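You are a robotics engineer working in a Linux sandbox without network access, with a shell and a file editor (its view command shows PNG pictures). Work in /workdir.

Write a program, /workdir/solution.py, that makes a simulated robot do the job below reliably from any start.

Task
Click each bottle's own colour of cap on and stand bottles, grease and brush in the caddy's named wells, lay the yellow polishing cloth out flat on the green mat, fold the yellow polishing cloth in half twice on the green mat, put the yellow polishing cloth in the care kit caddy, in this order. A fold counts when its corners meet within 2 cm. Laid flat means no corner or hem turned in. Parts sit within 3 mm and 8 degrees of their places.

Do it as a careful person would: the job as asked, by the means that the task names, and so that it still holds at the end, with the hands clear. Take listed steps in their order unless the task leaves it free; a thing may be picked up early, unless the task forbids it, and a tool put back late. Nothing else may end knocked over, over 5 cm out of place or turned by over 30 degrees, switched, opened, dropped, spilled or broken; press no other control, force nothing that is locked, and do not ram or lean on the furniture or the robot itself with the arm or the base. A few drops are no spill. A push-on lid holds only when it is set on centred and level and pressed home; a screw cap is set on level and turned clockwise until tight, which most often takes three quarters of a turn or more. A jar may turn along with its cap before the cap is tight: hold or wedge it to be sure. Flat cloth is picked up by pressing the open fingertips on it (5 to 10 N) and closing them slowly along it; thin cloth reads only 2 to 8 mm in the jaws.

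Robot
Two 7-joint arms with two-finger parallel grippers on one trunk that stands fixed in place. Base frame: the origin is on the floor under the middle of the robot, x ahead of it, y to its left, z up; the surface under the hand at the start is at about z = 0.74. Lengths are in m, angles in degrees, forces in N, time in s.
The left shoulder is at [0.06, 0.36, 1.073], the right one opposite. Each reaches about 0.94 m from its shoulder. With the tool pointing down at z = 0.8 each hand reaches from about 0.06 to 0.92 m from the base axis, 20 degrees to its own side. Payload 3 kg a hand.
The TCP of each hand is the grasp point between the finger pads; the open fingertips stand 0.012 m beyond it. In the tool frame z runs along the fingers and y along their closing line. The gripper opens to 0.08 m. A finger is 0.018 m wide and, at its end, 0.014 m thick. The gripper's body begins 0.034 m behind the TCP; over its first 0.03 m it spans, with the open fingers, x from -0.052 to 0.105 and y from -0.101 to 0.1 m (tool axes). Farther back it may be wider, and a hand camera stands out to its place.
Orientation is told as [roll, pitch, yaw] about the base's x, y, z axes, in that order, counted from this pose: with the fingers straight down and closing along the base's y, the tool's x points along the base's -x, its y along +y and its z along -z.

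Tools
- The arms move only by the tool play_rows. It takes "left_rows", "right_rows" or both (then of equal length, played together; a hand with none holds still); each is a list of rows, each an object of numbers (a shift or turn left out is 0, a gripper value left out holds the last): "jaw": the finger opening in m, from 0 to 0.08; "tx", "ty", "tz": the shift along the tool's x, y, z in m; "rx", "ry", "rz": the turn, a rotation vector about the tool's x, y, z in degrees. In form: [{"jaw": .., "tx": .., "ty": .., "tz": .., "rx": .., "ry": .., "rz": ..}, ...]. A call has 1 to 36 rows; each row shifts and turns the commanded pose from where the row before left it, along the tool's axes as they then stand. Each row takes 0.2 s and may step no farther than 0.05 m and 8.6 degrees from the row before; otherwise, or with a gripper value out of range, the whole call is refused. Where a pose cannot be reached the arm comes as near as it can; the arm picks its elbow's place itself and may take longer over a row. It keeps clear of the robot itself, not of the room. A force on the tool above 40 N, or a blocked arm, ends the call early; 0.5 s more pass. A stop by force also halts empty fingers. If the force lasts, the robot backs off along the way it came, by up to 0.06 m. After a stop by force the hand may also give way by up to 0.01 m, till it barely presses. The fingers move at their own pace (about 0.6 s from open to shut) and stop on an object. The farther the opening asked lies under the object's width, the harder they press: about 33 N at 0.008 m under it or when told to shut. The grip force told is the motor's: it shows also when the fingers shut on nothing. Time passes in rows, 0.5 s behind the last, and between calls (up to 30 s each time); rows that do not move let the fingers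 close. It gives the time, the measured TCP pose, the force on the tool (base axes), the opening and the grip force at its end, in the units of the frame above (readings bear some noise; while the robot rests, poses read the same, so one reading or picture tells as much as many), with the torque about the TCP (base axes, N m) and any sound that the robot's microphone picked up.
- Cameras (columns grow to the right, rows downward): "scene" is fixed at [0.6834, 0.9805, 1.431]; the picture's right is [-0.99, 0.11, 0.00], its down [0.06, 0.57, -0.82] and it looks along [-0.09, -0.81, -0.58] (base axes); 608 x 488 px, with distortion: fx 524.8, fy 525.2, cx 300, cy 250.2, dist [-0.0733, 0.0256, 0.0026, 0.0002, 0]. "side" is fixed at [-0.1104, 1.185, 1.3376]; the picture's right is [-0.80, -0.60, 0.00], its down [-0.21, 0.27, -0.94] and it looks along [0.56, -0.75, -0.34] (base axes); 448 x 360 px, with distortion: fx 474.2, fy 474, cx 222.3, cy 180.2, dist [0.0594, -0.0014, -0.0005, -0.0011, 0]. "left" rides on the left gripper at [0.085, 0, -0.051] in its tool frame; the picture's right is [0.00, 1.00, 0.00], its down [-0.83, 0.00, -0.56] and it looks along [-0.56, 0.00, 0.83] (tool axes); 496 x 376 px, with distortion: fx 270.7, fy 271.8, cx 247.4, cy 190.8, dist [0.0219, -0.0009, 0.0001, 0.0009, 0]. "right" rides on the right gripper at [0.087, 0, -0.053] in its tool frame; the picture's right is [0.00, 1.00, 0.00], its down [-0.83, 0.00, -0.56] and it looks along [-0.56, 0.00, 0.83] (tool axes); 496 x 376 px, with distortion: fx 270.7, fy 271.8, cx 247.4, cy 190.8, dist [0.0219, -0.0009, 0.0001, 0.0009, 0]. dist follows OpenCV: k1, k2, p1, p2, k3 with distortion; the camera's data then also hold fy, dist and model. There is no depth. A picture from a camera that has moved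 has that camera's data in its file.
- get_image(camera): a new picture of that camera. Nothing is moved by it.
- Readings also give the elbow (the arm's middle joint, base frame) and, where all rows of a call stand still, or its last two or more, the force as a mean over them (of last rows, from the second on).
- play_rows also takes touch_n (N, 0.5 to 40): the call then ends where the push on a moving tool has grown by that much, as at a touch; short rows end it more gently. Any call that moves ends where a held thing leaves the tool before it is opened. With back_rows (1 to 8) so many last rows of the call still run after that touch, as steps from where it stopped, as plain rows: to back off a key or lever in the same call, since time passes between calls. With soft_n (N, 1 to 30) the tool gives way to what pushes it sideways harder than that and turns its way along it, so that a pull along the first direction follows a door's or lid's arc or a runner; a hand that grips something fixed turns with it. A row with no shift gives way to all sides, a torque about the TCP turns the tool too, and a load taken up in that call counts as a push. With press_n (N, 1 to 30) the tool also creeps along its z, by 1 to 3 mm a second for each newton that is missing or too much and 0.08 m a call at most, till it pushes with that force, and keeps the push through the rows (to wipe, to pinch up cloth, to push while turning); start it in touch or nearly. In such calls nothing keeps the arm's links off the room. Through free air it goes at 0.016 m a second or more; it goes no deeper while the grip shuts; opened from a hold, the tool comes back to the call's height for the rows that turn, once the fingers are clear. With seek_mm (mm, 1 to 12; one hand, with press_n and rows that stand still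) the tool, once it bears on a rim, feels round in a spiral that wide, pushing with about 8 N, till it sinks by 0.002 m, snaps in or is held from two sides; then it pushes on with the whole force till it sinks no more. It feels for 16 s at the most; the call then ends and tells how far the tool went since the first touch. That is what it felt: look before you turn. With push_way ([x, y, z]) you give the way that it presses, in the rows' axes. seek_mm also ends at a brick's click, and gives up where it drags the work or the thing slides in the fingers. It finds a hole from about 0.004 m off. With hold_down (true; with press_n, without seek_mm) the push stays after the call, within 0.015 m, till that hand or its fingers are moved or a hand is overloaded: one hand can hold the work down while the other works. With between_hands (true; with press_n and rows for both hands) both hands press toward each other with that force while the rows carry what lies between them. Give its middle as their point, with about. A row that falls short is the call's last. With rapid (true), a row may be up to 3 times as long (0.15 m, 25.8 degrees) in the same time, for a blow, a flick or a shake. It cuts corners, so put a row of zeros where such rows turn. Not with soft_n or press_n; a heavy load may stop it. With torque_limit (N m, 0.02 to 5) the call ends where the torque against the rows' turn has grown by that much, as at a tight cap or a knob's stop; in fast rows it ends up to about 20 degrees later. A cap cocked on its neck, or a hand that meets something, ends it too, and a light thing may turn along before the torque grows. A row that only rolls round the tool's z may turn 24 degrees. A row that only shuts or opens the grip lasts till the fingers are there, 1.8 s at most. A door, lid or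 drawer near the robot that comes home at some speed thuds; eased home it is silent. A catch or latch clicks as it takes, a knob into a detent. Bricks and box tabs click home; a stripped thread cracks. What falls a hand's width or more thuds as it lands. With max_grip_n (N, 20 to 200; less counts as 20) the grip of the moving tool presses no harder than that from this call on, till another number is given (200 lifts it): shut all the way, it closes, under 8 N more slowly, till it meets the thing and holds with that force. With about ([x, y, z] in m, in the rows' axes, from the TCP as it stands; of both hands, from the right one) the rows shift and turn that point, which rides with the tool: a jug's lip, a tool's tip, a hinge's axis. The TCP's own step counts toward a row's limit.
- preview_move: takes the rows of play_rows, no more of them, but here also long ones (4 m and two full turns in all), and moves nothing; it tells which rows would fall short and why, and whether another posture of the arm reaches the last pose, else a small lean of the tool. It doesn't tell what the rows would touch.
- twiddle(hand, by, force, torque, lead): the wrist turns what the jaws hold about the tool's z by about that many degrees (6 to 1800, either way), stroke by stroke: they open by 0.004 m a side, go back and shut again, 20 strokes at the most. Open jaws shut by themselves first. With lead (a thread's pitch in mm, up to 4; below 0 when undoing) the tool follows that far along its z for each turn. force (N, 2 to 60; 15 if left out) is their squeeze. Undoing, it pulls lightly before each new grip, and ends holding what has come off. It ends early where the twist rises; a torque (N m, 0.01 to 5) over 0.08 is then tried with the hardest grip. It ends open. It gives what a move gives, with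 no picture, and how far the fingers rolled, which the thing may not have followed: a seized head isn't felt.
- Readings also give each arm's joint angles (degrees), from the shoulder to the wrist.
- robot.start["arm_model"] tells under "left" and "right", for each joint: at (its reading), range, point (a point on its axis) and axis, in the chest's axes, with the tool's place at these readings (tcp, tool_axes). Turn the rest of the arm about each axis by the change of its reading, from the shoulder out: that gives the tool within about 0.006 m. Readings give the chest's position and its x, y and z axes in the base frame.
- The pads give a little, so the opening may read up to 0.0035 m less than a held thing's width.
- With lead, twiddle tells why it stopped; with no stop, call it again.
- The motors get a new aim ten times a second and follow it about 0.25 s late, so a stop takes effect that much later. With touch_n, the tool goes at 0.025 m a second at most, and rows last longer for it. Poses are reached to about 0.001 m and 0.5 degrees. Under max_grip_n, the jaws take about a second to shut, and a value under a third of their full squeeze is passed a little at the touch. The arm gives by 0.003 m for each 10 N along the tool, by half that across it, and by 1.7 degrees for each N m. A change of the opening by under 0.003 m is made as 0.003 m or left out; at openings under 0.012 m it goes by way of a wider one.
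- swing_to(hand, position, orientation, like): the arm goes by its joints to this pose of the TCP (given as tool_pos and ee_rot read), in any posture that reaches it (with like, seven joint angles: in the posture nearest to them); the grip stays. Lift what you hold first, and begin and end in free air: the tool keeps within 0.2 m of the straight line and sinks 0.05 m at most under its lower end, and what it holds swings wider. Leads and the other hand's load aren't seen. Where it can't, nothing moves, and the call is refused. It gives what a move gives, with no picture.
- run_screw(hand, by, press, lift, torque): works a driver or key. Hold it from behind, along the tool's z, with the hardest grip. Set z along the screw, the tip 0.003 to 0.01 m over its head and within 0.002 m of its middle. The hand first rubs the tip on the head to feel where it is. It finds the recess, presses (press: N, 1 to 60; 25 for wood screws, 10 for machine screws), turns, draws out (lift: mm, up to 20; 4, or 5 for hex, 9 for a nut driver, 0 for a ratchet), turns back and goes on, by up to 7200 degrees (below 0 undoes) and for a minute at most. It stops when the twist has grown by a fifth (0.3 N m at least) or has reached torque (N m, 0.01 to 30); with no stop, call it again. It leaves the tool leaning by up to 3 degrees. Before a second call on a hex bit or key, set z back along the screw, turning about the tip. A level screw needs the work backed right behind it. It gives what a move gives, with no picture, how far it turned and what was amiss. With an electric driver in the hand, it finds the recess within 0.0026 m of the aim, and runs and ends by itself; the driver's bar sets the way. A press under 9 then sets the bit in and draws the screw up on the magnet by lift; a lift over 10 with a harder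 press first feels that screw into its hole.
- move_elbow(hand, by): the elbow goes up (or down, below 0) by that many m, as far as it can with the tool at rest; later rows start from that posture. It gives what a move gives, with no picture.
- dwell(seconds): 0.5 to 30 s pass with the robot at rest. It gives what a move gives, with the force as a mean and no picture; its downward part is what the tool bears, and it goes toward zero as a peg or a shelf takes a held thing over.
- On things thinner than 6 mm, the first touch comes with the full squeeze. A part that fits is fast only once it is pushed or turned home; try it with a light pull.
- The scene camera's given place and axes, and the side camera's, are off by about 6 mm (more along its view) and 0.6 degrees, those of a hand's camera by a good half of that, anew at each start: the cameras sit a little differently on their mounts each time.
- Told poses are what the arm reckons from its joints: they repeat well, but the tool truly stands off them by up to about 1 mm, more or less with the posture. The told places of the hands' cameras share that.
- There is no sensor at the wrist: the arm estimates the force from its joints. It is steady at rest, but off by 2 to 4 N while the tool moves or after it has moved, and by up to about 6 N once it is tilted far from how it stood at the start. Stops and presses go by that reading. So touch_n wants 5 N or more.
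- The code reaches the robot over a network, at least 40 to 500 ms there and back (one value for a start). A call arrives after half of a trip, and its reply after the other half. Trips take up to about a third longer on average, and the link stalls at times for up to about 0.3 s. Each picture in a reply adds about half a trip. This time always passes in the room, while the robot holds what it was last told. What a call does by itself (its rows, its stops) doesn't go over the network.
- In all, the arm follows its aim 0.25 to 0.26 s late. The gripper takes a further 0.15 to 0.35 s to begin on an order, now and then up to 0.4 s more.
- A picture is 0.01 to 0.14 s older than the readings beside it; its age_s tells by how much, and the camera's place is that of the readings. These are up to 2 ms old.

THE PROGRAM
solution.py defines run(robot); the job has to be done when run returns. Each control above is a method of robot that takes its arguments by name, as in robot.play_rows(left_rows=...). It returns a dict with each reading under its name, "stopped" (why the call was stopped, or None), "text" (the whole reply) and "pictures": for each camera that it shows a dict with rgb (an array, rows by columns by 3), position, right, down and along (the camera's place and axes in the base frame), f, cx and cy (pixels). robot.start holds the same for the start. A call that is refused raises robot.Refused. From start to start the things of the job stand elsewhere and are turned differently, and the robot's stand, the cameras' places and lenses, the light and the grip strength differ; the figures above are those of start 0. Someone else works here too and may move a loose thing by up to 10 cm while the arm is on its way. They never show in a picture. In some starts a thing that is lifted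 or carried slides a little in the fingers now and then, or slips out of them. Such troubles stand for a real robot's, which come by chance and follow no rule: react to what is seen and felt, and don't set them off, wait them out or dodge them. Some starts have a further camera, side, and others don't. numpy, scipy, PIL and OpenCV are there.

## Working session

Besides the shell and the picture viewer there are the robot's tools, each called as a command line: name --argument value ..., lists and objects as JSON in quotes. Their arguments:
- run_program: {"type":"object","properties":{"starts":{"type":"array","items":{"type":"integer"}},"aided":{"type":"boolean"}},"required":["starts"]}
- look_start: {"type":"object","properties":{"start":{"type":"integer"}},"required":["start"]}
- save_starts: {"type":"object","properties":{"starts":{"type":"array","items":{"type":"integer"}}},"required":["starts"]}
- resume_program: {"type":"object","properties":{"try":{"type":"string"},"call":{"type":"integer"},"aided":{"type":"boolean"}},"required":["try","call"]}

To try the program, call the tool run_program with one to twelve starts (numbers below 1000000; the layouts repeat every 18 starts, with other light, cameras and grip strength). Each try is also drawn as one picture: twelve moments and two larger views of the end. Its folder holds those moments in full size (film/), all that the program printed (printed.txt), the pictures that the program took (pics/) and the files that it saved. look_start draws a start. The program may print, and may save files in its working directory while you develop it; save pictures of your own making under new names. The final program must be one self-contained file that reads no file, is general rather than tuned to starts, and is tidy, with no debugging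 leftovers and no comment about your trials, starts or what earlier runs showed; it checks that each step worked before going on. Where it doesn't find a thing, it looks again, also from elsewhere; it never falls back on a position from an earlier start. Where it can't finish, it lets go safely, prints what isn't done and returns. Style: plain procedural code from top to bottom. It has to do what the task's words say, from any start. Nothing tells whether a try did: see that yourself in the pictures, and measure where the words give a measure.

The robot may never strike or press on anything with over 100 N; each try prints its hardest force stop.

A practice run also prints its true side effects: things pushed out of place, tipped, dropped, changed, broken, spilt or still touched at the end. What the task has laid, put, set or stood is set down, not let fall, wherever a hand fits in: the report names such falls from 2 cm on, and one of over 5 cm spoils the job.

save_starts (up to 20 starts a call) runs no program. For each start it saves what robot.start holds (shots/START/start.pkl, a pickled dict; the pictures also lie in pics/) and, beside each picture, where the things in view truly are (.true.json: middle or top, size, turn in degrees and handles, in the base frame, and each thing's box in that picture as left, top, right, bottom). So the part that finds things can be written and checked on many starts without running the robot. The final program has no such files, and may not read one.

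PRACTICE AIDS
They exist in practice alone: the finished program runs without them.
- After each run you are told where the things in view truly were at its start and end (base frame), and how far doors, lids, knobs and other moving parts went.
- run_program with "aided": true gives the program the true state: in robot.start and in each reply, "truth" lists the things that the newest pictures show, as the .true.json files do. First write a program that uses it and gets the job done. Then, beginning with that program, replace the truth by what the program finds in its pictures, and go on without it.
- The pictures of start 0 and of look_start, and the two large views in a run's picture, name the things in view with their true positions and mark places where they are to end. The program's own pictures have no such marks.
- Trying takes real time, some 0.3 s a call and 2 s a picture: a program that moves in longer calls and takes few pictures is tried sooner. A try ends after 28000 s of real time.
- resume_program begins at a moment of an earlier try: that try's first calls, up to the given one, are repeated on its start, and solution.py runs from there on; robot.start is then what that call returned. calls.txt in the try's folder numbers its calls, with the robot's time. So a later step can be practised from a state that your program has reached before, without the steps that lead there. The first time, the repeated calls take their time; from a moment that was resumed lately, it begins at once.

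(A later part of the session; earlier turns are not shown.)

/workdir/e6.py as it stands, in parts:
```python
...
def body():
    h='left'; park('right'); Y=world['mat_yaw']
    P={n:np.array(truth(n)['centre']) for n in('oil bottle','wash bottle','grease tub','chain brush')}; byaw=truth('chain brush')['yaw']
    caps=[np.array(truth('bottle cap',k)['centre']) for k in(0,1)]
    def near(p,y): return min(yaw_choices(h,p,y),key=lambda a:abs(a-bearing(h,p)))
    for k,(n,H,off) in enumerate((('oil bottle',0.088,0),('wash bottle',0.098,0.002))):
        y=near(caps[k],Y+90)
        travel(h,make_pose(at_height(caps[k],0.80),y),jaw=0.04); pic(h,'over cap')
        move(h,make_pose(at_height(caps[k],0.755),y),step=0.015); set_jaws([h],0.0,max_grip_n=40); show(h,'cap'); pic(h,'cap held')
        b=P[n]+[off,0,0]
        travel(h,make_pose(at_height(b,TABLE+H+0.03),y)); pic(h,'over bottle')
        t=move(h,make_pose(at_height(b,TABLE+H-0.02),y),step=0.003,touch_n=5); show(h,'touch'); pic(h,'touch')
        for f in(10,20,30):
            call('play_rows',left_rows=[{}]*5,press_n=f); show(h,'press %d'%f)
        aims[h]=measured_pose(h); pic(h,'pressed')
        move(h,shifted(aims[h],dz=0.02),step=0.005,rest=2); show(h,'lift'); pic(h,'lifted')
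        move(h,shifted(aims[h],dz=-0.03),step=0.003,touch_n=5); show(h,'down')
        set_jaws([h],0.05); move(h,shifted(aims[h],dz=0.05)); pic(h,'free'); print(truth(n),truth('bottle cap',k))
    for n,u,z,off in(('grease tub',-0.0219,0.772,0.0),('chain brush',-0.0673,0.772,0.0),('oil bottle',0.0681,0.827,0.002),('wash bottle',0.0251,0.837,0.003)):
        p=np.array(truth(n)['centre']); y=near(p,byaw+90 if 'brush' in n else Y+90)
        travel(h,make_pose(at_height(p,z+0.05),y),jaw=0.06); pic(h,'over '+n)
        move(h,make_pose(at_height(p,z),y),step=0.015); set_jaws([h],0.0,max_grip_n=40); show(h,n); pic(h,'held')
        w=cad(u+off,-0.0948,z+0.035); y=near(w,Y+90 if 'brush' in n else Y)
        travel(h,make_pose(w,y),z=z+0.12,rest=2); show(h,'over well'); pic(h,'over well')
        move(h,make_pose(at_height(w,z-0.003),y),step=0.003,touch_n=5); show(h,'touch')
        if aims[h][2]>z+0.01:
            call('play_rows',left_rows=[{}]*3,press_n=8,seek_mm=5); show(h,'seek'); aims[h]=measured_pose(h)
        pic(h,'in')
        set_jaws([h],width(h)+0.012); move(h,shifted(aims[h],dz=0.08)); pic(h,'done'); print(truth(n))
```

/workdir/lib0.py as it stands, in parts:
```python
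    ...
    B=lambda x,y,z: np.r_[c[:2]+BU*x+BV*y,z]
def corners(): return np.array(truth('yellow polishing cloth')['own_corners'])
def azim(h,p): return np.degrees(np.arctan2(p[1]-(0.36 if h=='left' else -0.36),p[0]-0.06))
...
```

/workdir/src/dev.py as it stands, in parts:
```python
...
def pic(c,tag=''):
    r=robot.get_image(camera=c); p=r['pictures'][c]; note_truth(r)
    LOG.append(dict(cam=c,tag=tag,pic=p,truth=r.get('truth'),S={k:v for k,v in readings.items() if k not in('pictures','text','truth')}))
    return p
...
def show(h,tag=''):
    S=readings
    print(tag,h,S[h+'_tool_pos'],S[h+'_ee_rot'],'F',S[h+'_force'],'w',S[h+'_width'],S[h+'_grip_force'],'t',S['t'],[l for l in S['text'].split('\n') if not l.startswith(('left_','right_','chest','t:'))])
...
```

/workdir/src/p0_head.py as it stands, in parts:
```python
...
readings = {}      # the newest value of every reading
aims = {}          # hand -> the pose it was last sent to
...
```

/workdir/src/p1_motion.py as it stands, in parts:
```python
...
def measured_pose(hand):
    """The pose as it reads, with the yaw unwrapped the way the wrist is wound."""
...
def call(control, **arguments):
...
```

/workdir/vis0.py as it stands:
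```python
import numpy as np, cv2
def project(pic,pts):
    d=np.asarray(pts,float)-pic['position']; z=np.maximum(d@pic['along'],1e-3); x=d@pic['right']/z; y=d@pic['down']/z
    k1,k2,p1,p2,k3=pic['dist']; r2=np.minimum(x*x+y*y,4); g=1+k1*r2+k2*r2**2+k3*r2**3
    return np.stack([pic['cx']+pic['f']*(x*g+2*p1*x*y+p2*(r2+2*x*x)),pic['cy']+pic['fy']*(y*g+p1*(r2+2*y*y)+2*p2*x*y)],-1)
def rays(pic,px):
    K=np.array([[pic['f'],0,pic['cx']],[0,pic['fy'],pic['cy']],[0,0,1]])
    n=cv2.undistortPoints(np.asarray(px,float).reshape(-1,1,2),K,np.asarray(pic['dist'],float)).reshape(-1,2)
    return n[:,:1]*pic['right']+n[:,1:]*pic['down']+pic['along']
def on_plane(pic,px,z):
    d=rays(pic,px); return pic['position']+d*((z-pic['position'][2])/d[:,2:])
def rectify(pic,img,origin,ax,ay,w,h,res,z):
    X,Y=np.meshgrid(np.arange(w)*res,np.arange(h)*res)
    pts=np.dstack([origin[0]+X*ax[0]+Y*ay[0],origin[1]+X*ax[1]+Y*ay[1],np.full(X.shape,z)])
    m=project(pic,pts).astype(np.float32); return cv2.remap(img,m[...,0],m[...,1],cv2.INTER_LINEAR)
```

View /workdir/v/a.png

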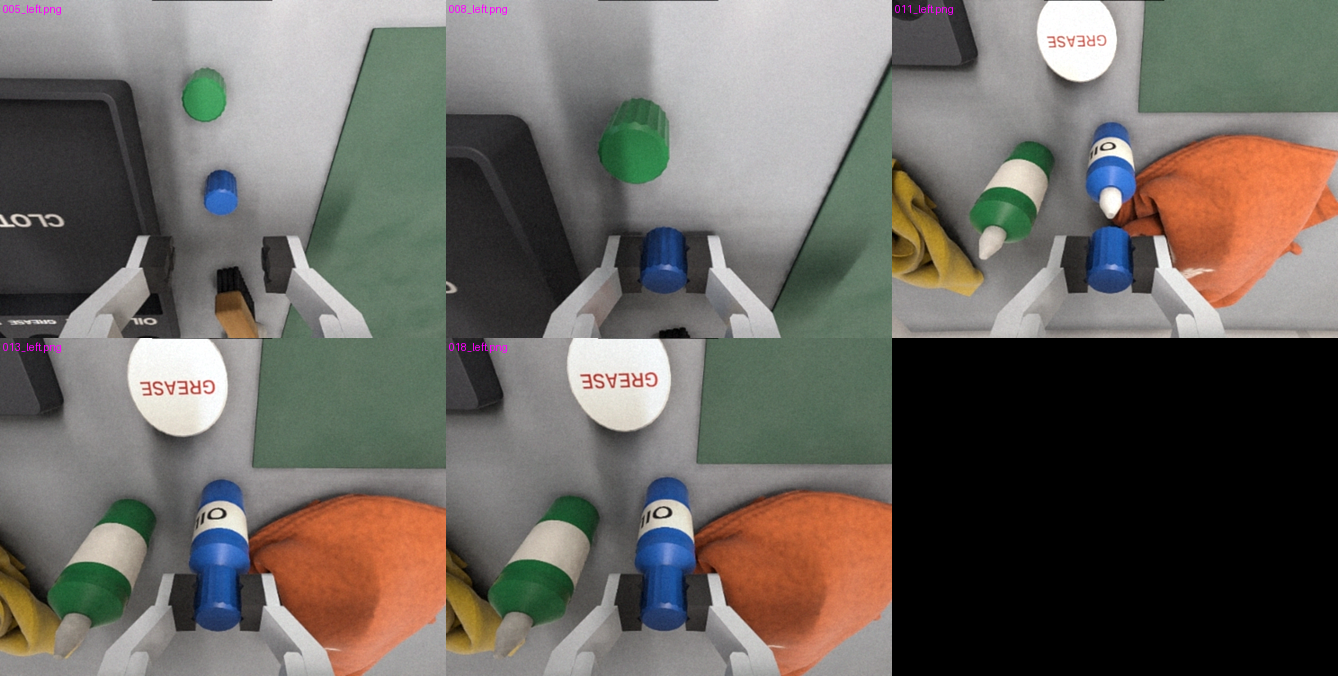

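```bash
cd /workdir; python3 - <<'E'
s=open('e6.py').read()
s=s.replace("""        for f in(10,20,30):
            call('play_rows',left_rows=[{}]*5,press_n=f); show(h,'press %d'%f)
        aims[h]=measured_pose(h); pic(h,'pressed')
""","""        if 'snap' not in readings['text']:
            call('play_rows',left_rows=[{}]*5,press_n=12,seek_mm=3); show(h,'press')
        aims[h]=measured_pose(h); pic(h,'pressed')
""")
open('e6.py','w').write(s)
E
cat src/p0_head.py src/p1_motion.py src/dev.py e6.py > solution.py
```

```text
(no output)
```

run_program --starts '[0]' --aided true

```text
start 0: the program ran to its end; ended at 130 s after 85 calls; force stops 0; side effects: none; picture: runs/010_start0/film.png
truly, at the start (base frame, m): oil bottle middle [0.67, 0.079, 0.784], turned -101.0 degrees; wash bottle middle [0.637, 0.018, 0.789], turned -35.0 degrees; grease tub middle [0.605, 0.12, 0.759], turned -133.0 degrees; chain brush middle [0.541, 0.165, 0.758], turned -118.0 degrees; bottle cap middle [0.451, 0.236, 0.75], turned 122.0 degrees; bottle cap middle [0.406, 0.271, 0.75], turned 111.0 degrees; yellow polishing cloth middle [0.589, -0.128, 0.756], its own corners [[0.588, -0.158, 0.741], [0.513, -0.096, 0.741], [0.575, -0.187, 0.772], [0.7, -0.217, 0.741]], 27% lying open; green mat top [0.709, 0.38, 0.742], turned 135.0 degrees; care kit caddy top [0.377, 0.121, 0.744], turned -135.0 degrees; care kit caddy middle [0.408, 0.09, 0.751], turned -135.0 degrees
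truly, at the end (base frame, m): oil bottle middle [0.527, 0.074, 0.788], turned -10.0 degrees; wash bottle middle [0.496, 0.042, 0.793], turned 59.0 degrees; grease tub middle [0.464, 0.01, 0.763], turned -45.0 degrees; chain brush middle [0.431, -0.022, 0.762], turned -135.0 degrees; bottle cap middle [0.527, 0.074, 0.826], turned -148.0 degrees; bottle cap middle [0.496, 0.042, 0.836], turned -157.0 degrees; yellow polishing cloth middle [0.589, -0.128, 0.756], its own corners [[0.588, -0.158, 0.741], [0.513, -0.096, 0.741], [0.575, -0.187, 0.772], [0.7, -0.217, 0.741]], 27% lying open; green mat top [0.709, 0.38, 0.742], turned 135.0 degrees; care kit caddy top [0.38, 0.123, 0.744], turned -135.0 degrees; care kit caddy middle [0.411, 0.092, 0.751], turned -135.0 degrees; orange t-shirt middle [0.799, 0.089, 0.762], its own corners (two of the hem, then the upper outer ends) [[0.818, 0.141, 0.743], [0.8, 0.082, 0.742], [0.732, 0.11, 0.741], [0.911, 0.039, 0.741]], the middle of its top edge [0.792, 0.032, 0.742], 22% lying open
```

```bash
cd /workdir; cut -c1-420 runs/010_start0/out.txt | sed "s/\"left joints allow[^\"]*\"//"; ls runs/010_start0/pics/*png | wc -l
```

```text
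{'shoulders': {'left': array([0.06, 0.36, 0.  ]), 'right': array([ 0.06, -0.36,  0.  ])}, 'mat': array([0.709, 0.38 ]), 'mat_yaw': 45.0, 'wall': -0.51}
cap left [0.451, 0.236, 0.7547] [0.2, 0.3, -44.9] F [0.2, -0.9, 1.2] w 0.0184 32.7 t 10.4 []
touch left [0.6701, 0.079, 0.8279] [-0.3, 0.0, -45.0] F [-0.1, 0.1, 2.3] w 0.0182 32.5 t 17.2 [, "stopped in row 13 (left hand): the force on the tool changed by as much as was asked; the commanded pose now lies on the row's line, as far along as the tool got"]
press left [0.6692, 0.0799, 0.8269] [-0.4, -0.1, -45.0] F [-0.9, -1.2, 2.1] w 0.0182 33.2 t 19.3 [, 'the left tool went since the first touch: [-0.0013, 0.0004, -0.0008]', 'heard: snap', 'stopped in row 5 (left hand): it sank and bears again, or is held from two sides; the commanded pose is now the measured one']
lift left [0.6692, 0.0798, 0.846] [-0.4, -0.2, -45.0] F [-0.1, -0.4, 0.8] w 0.0182 32.5 t 21.5 []
down left [0.6697, 0.0797, 0.8269] [-0.3, -0.2, -45.0] F [-1.4, -0.9, 0.7] w 0.0182 32.7 t 24.1 [, "stopped in row 9 (left hand): the force on the tool changed by as much as was asked; the commanded pose now lies on the row's line, as far along as the tool got"]
{'name': 'oil bottle', 'centre': [0.671, 0.08, 0.784], 'size': [0.029, 0.029, 0.088], 'yaw': -101.0, 'tilt': 0, 'foot_top_z': [0.74, 0.828]} {'name': 'bottle cap', 'centre': [0.671, 0.08, 0.822], 'size': [0.019, 0.019, 0.02], 'yaw': 122.0, 'tilt': 0, 'foot_top_z': [0.812, 0.832]}
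cap left [0.4059, 0.2712, 0.7551] [0.1, -0.1, -44.9] F [-1.2, -1.2, 1.4] w 0.0182 33.3 t 32.7 []
touch left [0.6392, 0.0178, 0.8386] [-0.1, 0.0, -45.0] F [-0.8, -1.4, 2.1] w 0.0182 32.7 t 39.7 [, "stopped in row 13 (left hand): the force on the tool changed by as much as was asked; the commanded pose now lies on the row's line, as far along as the tool got"]
press left [0.6385, 0.0179, 0.8371] [0.0, 0.0, -45.0] F [-2.0, -0.9, 2.4] w 0.0182 33.4 t 41.9 [, 'the left tool went since the first touch: [-0.0013, -0.0002, -0.0013]', 'heard: snap', 'stopped in row 5 (left hand): it sank and bears again, or is held from two sides; the commanded pose is now the measured one']
lift left [0.638, 0.018, 0.857] [0.0, 0.0, -45.0] F [-0.1, -2.0, -1.2] w 0.0182 33.1 t 43.9 []
down left [0.6392, 0.0177, 0.8369] [0.0, 0.0, -45.0] F [-1.2, -1.2, 1.8] w 0.0182 32.8 t 46.4 [, "stopped in row 9 (left hand): the force on the tool changed by as much as was asked; the commanded pose now lies on the row's line, as far along as the tool got"]
{'name': 'wash bottle', 'centre': [0.639, 0.018, 0.789], 'size': [0.035, 0.035, 0.098], 'yaw': -35.0, 'tilt': 0, 'foot_top_z': [0.74, 0.838]} {'name': 'bottle cap', 'centre': [0.639, 0.018, 0.832], 'size': [0.019, 0.019, 0.02], 'yaw': 111.0, 'tilt': 0, 'foot_top_z': [0.822, 0.842]}
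grease tub left [0.6051, 0.1198, 0.7718] [0.2, 0.2, -45.0] F [0.7, -0.4, 0.3] w 0.0394 32.7 t 54.8 []
over well left [0.4592, 0.0083, 0.8072] [-0.2, -0.1, 44.9] F [-1.1, -1.2, 0.7] w 0.0394 33.1 t 59.8 []
touch left [0.4595, 0.0071, 0.7758] [0.2, 0.2, 44.9] F [-2.6, 0.1, 0.2] w 0.0394 32.8 t 63.1 [, "stopped in row 13 (left hand): the force on the tool changed by as much as was asked; the commanded pose now lies on the row's line, as far along as the tool got"]
{'name': 'grease tub', 'centre': [0.459, 0.007, 0.763], 'size': [0.04, 0.04, 0.038], 'yaw': -43.0, 'tilt': 0, 'foot_top_z': [0.744, 0.782]}
chain brush left [0.5414, 0.165, 0.7715] [-0.1, 0.3, -28.0] F [0.5, -1.1, 0.9] w 0.0193 33.1 t 72.5 []
over well left [0.4271, -0.0249, 0.8066] [0.0, -0.1, -44.9] F [-1.7, -0.3, -0.2] w 0.0193 32.7 t 76.0 []
touch left [0.4279, -0.0244, 0.7759] [0.0, -0.1, -44.9] F [-0.9, 0.0, 1.5] w 0.0193 32.6 t 79.4 [, "stopped in row 13 (left hand): the force on the tool changed by as much as was asked; the commanded pose now lies on the row's line, as far along as the tool got"]
{'name': 'chain brush', 'centre': [0.431, -0.022, 0.762], 'size': [0.02, 0.06, 0.036], 'yaw': -135.0, 'tilt': 0, 'foot_top_z': [0.744, 0.78]}
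oil bottle left [0.6712, 0.08, 0.8271] [0.0, 0.0, -45.1] F [0.4, -1.6, 2.1] w 0.0182 32.7 t 88.0 []
over well left [0.5273, 0.074, 0.8617] [0.0, 0.1, 44.7] F [-1.3, -0.7, -0.4] w 0.0182 33.1 t 93.0 []
touch left [0.527, 0.074, 0.831] [0.0, -0.5, 45.2] F [-0.7, -1.2, 1.4] w 0.0182 32.9 t 96.3 [, "stopped in row 13 (left hand): the force on the tool changed by as much as was asked; the commanded pose now lies on the row's line, as far along as the tool got"]
{'name': 'oil bottle', 'centre': [0.527, 0.074, 0.788], 'size': [0.029, 0.029, 0.088], 'yaw': -10.0, 'tilt': 0, 'foot_top_z': [0.744, 0.832]}
wash bottle left [0.6379, 0.018, 0.8364] [0.2, 0.0, -45.2] F [-0.9, 0.5, 0.7] w 0.0184 32.8 t 105.7 []
over well left [0.4984, 0.0446, 0.8723] [0.3, 0.1, 44.8] F [0.3, -2.2, 1.1] w 0.0184 32.9 t 110.7 []
touch left [0.4983, 0.0444, 0.8585] [-0.1, -0.3, 45.3] F [-1.0, -1.2, 1.8] w 0.0184 33.0 t 112.8 [, "stopped in row 7 (left hand): the force on the tool changed by as much as was asked; the commanded pose now lies on the row's line, as far along as the tool got"]
seek left [0.4942, 0.042, 0.8403] [-1.0, 0.5, 45.4] F [-0.7, -0.1, 0.7] w 0.0184 32.9 t 127.5 [, 'the left tool went since the first touch: [-0.0044, -0.0021, -0.0181]', 'stopped in row 3 (left hand): it sank and bears again, or is held from two sides; the commanded pose is now the measured one']
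{'name': 'wash bottle', 'centre': [0.496, 0.042, 0.793], 'size': [0.035, 0.035, 0.098], 'yaw': 59.0, 'tilt': 0, 'foot_top_z': [0.744, 0.842]}
38
```

```bash
cd /workdir; python3 - <<'E'
import pickle,cv2,numpy as np
L=pickle.load(open('runs/010_start0/log.pkl','rb'))
ims=[]
for l in L[14:]:
    im=l['pic']['rgb'][...,::-1].copy(); cv2.putText(im,l['tag'],(5,15),0,0.6,(255,0,255),2); ims.append(cv2.resize(im,None,fx=0.65,fy=0.65,interpolation=cv2.INTER_AREA))
print(len(ims))
W=np.vstack([np.hstack(ims[i:i+5]) for i in range(0,20,5)]); cv2.imwrite('v/a.png',W)
E
```

```text
20
```

View /workdir/v/a.png

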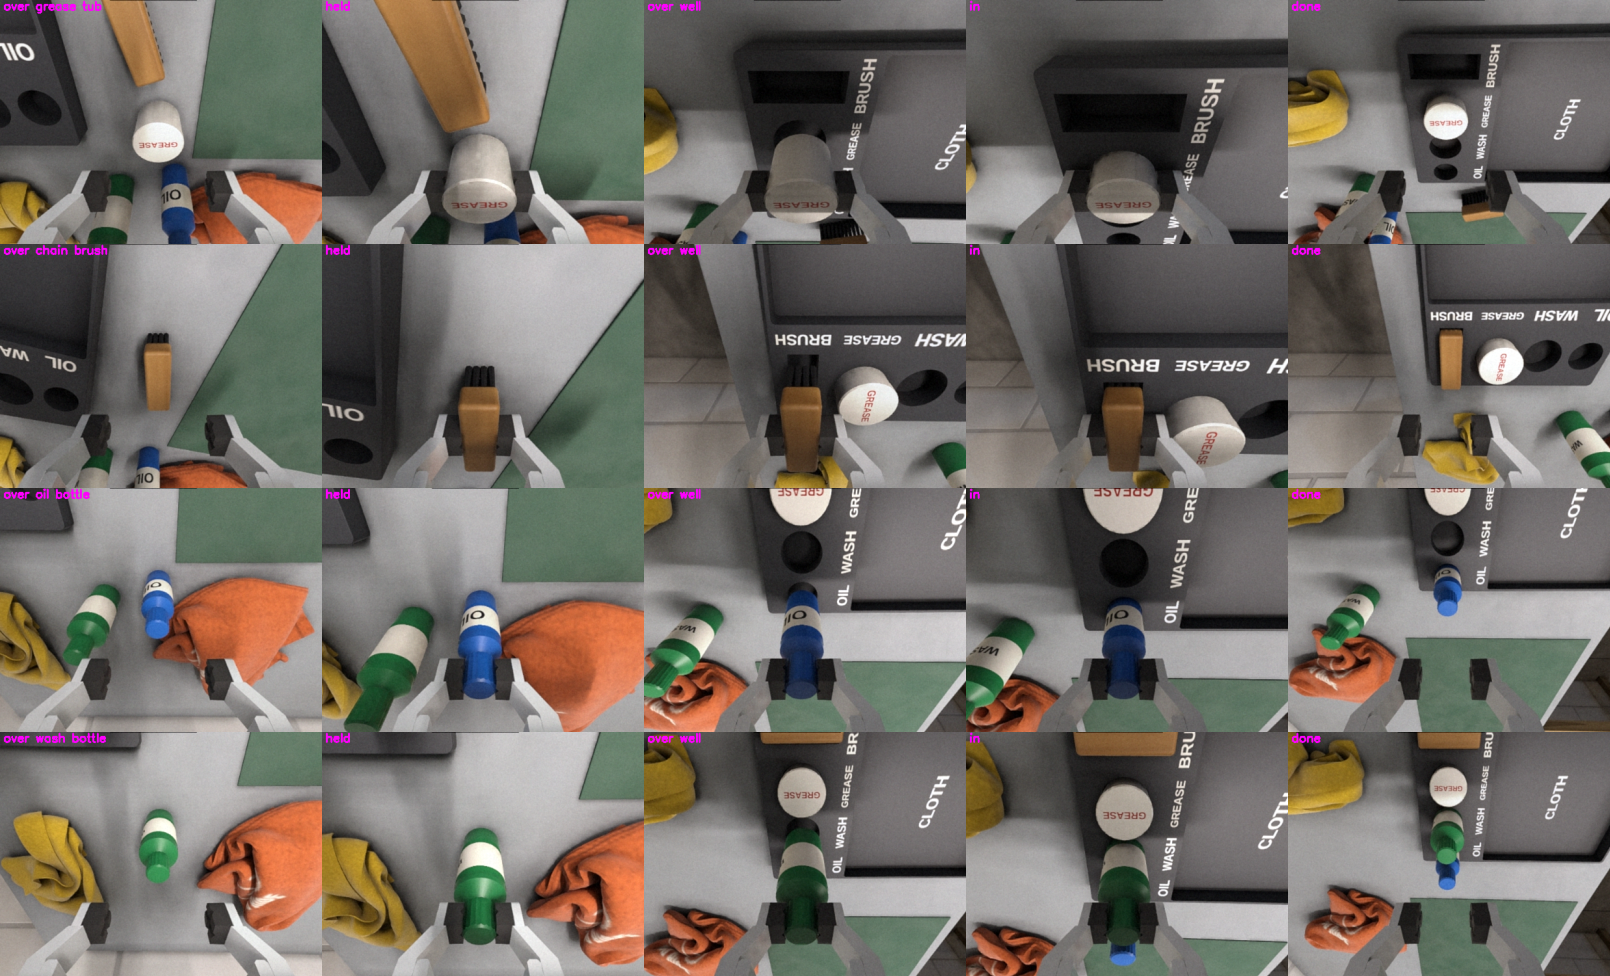

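```bash
cd /workdir; cat e5.py; for s in 0 4 7 13; do tail -4 runs/008_start$s/calls.txt; done; python3 - <<'E'
import pickle,cv2,numpy as np
from vis0 import *
ims=[]
for s in(0,4,7,13):
    L=pickle.load(open(f'runs/008_start{s}/log.pkl','rb'))
    print(s,[(l['cam'],l['tag']) for l in L])
    for l in L:
        if l['cam'] not in('left','right'): continue
        im=l['pic']['rgb'][...,::-1].copy(); cv2.putText(im,str(s)+l['tag'],(5,15),0,0.6,(255,0,255),2)
        t=[t for t in l['S']['truth'] if 'cloth' in t['name']]
        if t:
            for k,c in enumerate(project(l['pic'],t[0]['own_corners'])): cv2.putText(im,str(k),tuple(int(x) for x in c),0,0.6,(255,0,0),2)
        ims.append(cv2.resize(im,None,fx=0.7,fy=0.7,interpolation=cv2.INTER_AREA))
while len(ims)%4: ims.append(ims[0]*0)
W=np.vstack([np.hstack(ims[i:i+4]) for i in range(0,len(ims),4)]); cv2.imwrite('v/a.png',W)
E
```

```text
def run(r):
    init(r); quiet(); bench(); t0=time.time()
    c=np.array(truth('yellow polishing cloth')['centre'])
    go('left',PARK['left']); h='right'
    pinch(h,c+np.r_[0.02*BV,0],BA+90,w=0.05,z0=0.80)
    p=CMD[h][:3].copy(); p[2]=1.2
    az=azim(h,B(0.24,0,0))
    go(h,RP(h,p,BA+90),RP(h,B(0.24,-0.12,1.15),az+90),step=0.035)
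    pic('scene'); c=corners(); L=CMD[h][2]-c[:,2].min(); print('hang',L,c)
    go(h,RP(h,B(0.24,-0.12,0.745+L),az+90),RP(h,B(0.24,-0.06,0.745+L-0.05),az+90),RP(h,B(0.24,0.14,0.775),az+90),step=0.025)
    jaw(h,0.04); p=CMD[h].copy(); p[2]+=0.1; go(h,p)
    s='left' if BA>20 else 'right'
    if s=='left': go(h,RP(h,B(0.0,0,1.1),az),PARK[h])
    top(s,B(0.26,0,0.745),'laid1'); c=corners(); print(c, time.time()-t0)
    k=c[np.argmax(-(c[:,:2]@BV))]; m=np.array(truth('yellow polishing cloth')['centre']); d=(m-k)[:2]; d/=np.linalg.norm(d)
    yaw=np.degrees(np.arctan2(d[1],d[0]))-90; az=azim(s,k); yaw=(yaw-az+90)%180-90+az
    pinch(s,k[:2]+0.015*d,yaw,w=0.04); pic(s,'grip')
    p=CMD[s][:3].copy(); p[2]=1.15
    az=azim(s,B(0.4,0,0))
    go(s,RP(s,p,yaw),RP(s,B(0.5,0.0,1.15),BA-90 if s=='left' else BA+90),step=0.035,hold=3); yaw=CMD[s][3]
    pic('scene'); c=corners(); L=CMD[s][2]-c[:,2].min(); print('hang',L,c)
    go(s,RP(s,B(0.5,0,0.745+L),yaw),RP(s,B(0.44,0,0.745+L-0.05),yaw),RP(s,B(0.22,0,0.775),yaw),step=0.025)
    jaw(s,0.04); p=CMD[s].copy(); p[2]+=0.1; go(s,p)
    top(s,B(0.36,0,0.745),'laid2'); c=corners(); print(c, time.time()-t0)
    save()
20 55.5 s play_rows
21 56.7 s play_rows
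22 59.3 s play_rows
23 59.4 s get_image
20 57.0 s play_rows
21 58.1 s play_rows
22 60.3 s play_rows
23 60.4 s get_image
20 56.7 s play_rows
21 57.9 s play_rows
22 60.2 s play_rows
23 60.3 s get_image
19 49.2 s play_rows
20 50.4 s play_rows
21 53.6 s play_rows
22 53.7 s get_image
0 [('scene', ''), ('left', 'laid1'), ('left', 'grip'), ('scene', ''), ('left', 'laid2')]
4 [('scene', ''), ('left', 'laid1'), ('left', 'grip'), ('scene', ''), ('left', 'laid2')]
7 [('scene', ''), ('left', 'laid1'), ('left', 'grip'), ('scene', ''), ('left', 'laid2')]
13 [('scene', ''), ('right', 'laid1'), ('right', 'grip'), ('scene', ''), ('right', 'laid2')]
```

View /workdir/v/a.png

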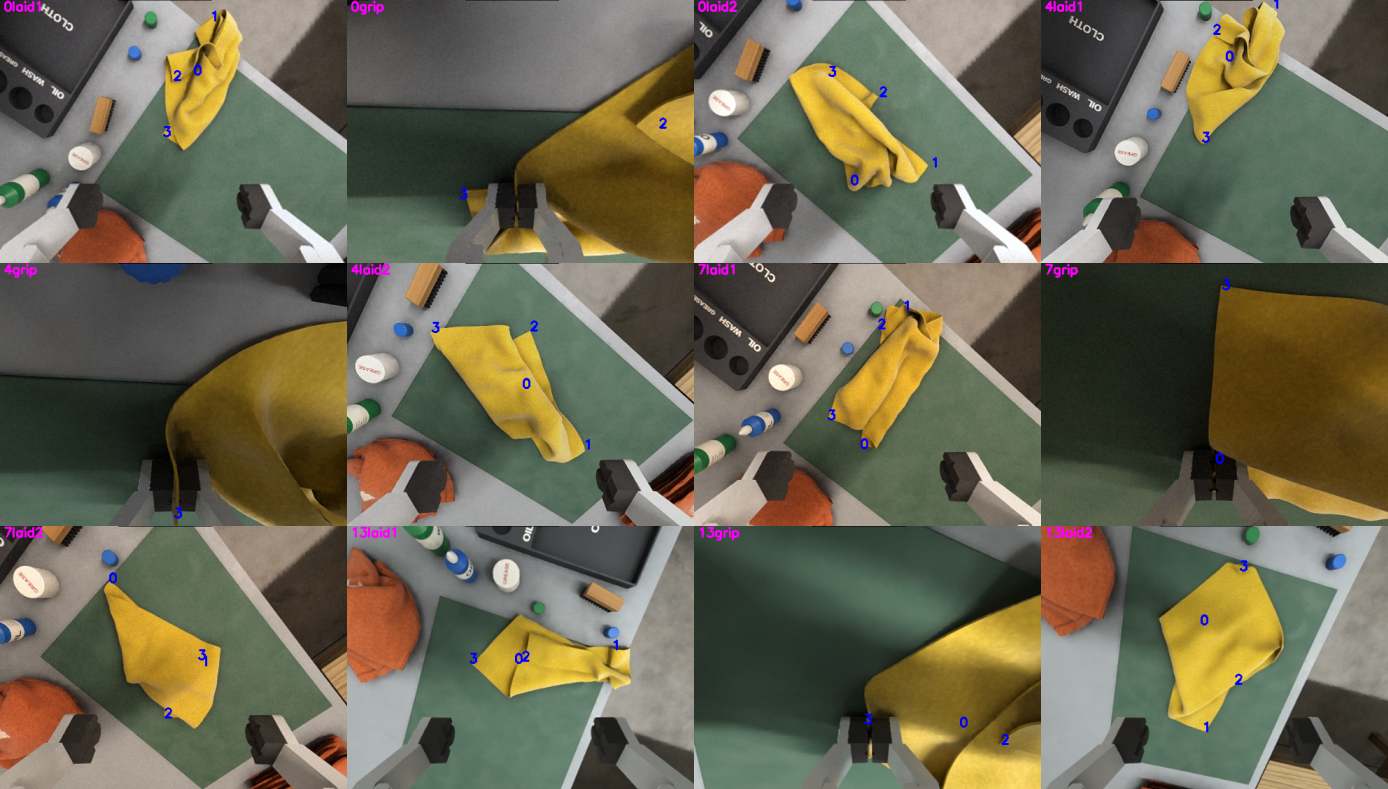

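```bash
cd /workdir; python3 - <<'E'
import pickle,cv2,numpy as np
from vis0 import *
L=pickle.load(open('runs/010_start0/log.pkl','rb'))
print([(i,l['tag']) for i,l in enumerate(L)])
# rectify on vertical plane through the bottle axis
out=[]
for i,c in((2,(0.67,0.079)),(2,(0.637,0.018)),(24,(0.671,0.08)),(29,(0.639,0.018)),(20,(0.541,0.165))):
    p=L[i]['pic']; c=np.array(c); d=c-p['position'][:2]; d/=np.linalg.norm(d); s=np.array([-d[1],d[0]])
    X,Z=np.meshgrid(np.arange(-30,30,0.2)/1000,np.arange(130,-50,-0.2)/1000)
    im=cv2.resize(p['rgb'],None,fx=4,fy=4,interpolation=cv2.INTER_CUBIC)
    t=np.linspace(0,2*np.pi,60)
    prof={0:[(0,.0145),(.017,.0145),(.046,.0145),(.06,.0145),(.072,.008),(.088,.002)],1:[(0,.0175),(.02,.0175),(.054,.0175),(.07,.0175),(.082,.008),(.098,.002)]}[0 if c[1]>0.05 else 1]
    if i==20: prof=[]
    for z,r in prof:
        px=project(p,np.c_[c[0]+r*np.cos(t),c[1]+r*np.sin(t),np.full(60,0.74+z)])*4+1.5
        cv2.polylines(im,[px.astype(np.int32)],True,(255,0,255),1)
    m=project(p,[*c,0.79])*4; x,y=int(m[0]),int(m[1]); out.append(cv2.getRectSubPix(im,(380,640),(x,y)))
cv2.imwrite('v/a.png',np.hstack(out[:4])[...,::-1])
E
```

```text
[(0, 'over cap'), (1, 'cap held'), (2, 'over bottle'), (3, 'touch'), (4, 'pressed'), (5, 'lifted'), (6, 'free'), (7, 'over cap'), (8, 'cap held'), (9, 'over bottle'), (10, 'touch'), (11, 'pressed'), (12, 'lifted'), (13, 'free'), (14, 'over grease tub'), (15, 'held'), (16, 'over well'), (17, 'in'), (18, 'done'), (19, 'over chain brush'), (20, 'held'), (21, 'over well'), (22, 'in'), (23, 'done'), (24, 'over oil bottle'), (25, 'held'), (26, 'over well'), (27, 'in'), (28, 'done'), (29, 'over wash bottle'), (30, 'held'), (31, 'over well'), (32, 'in'), (33, 'done')]
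```

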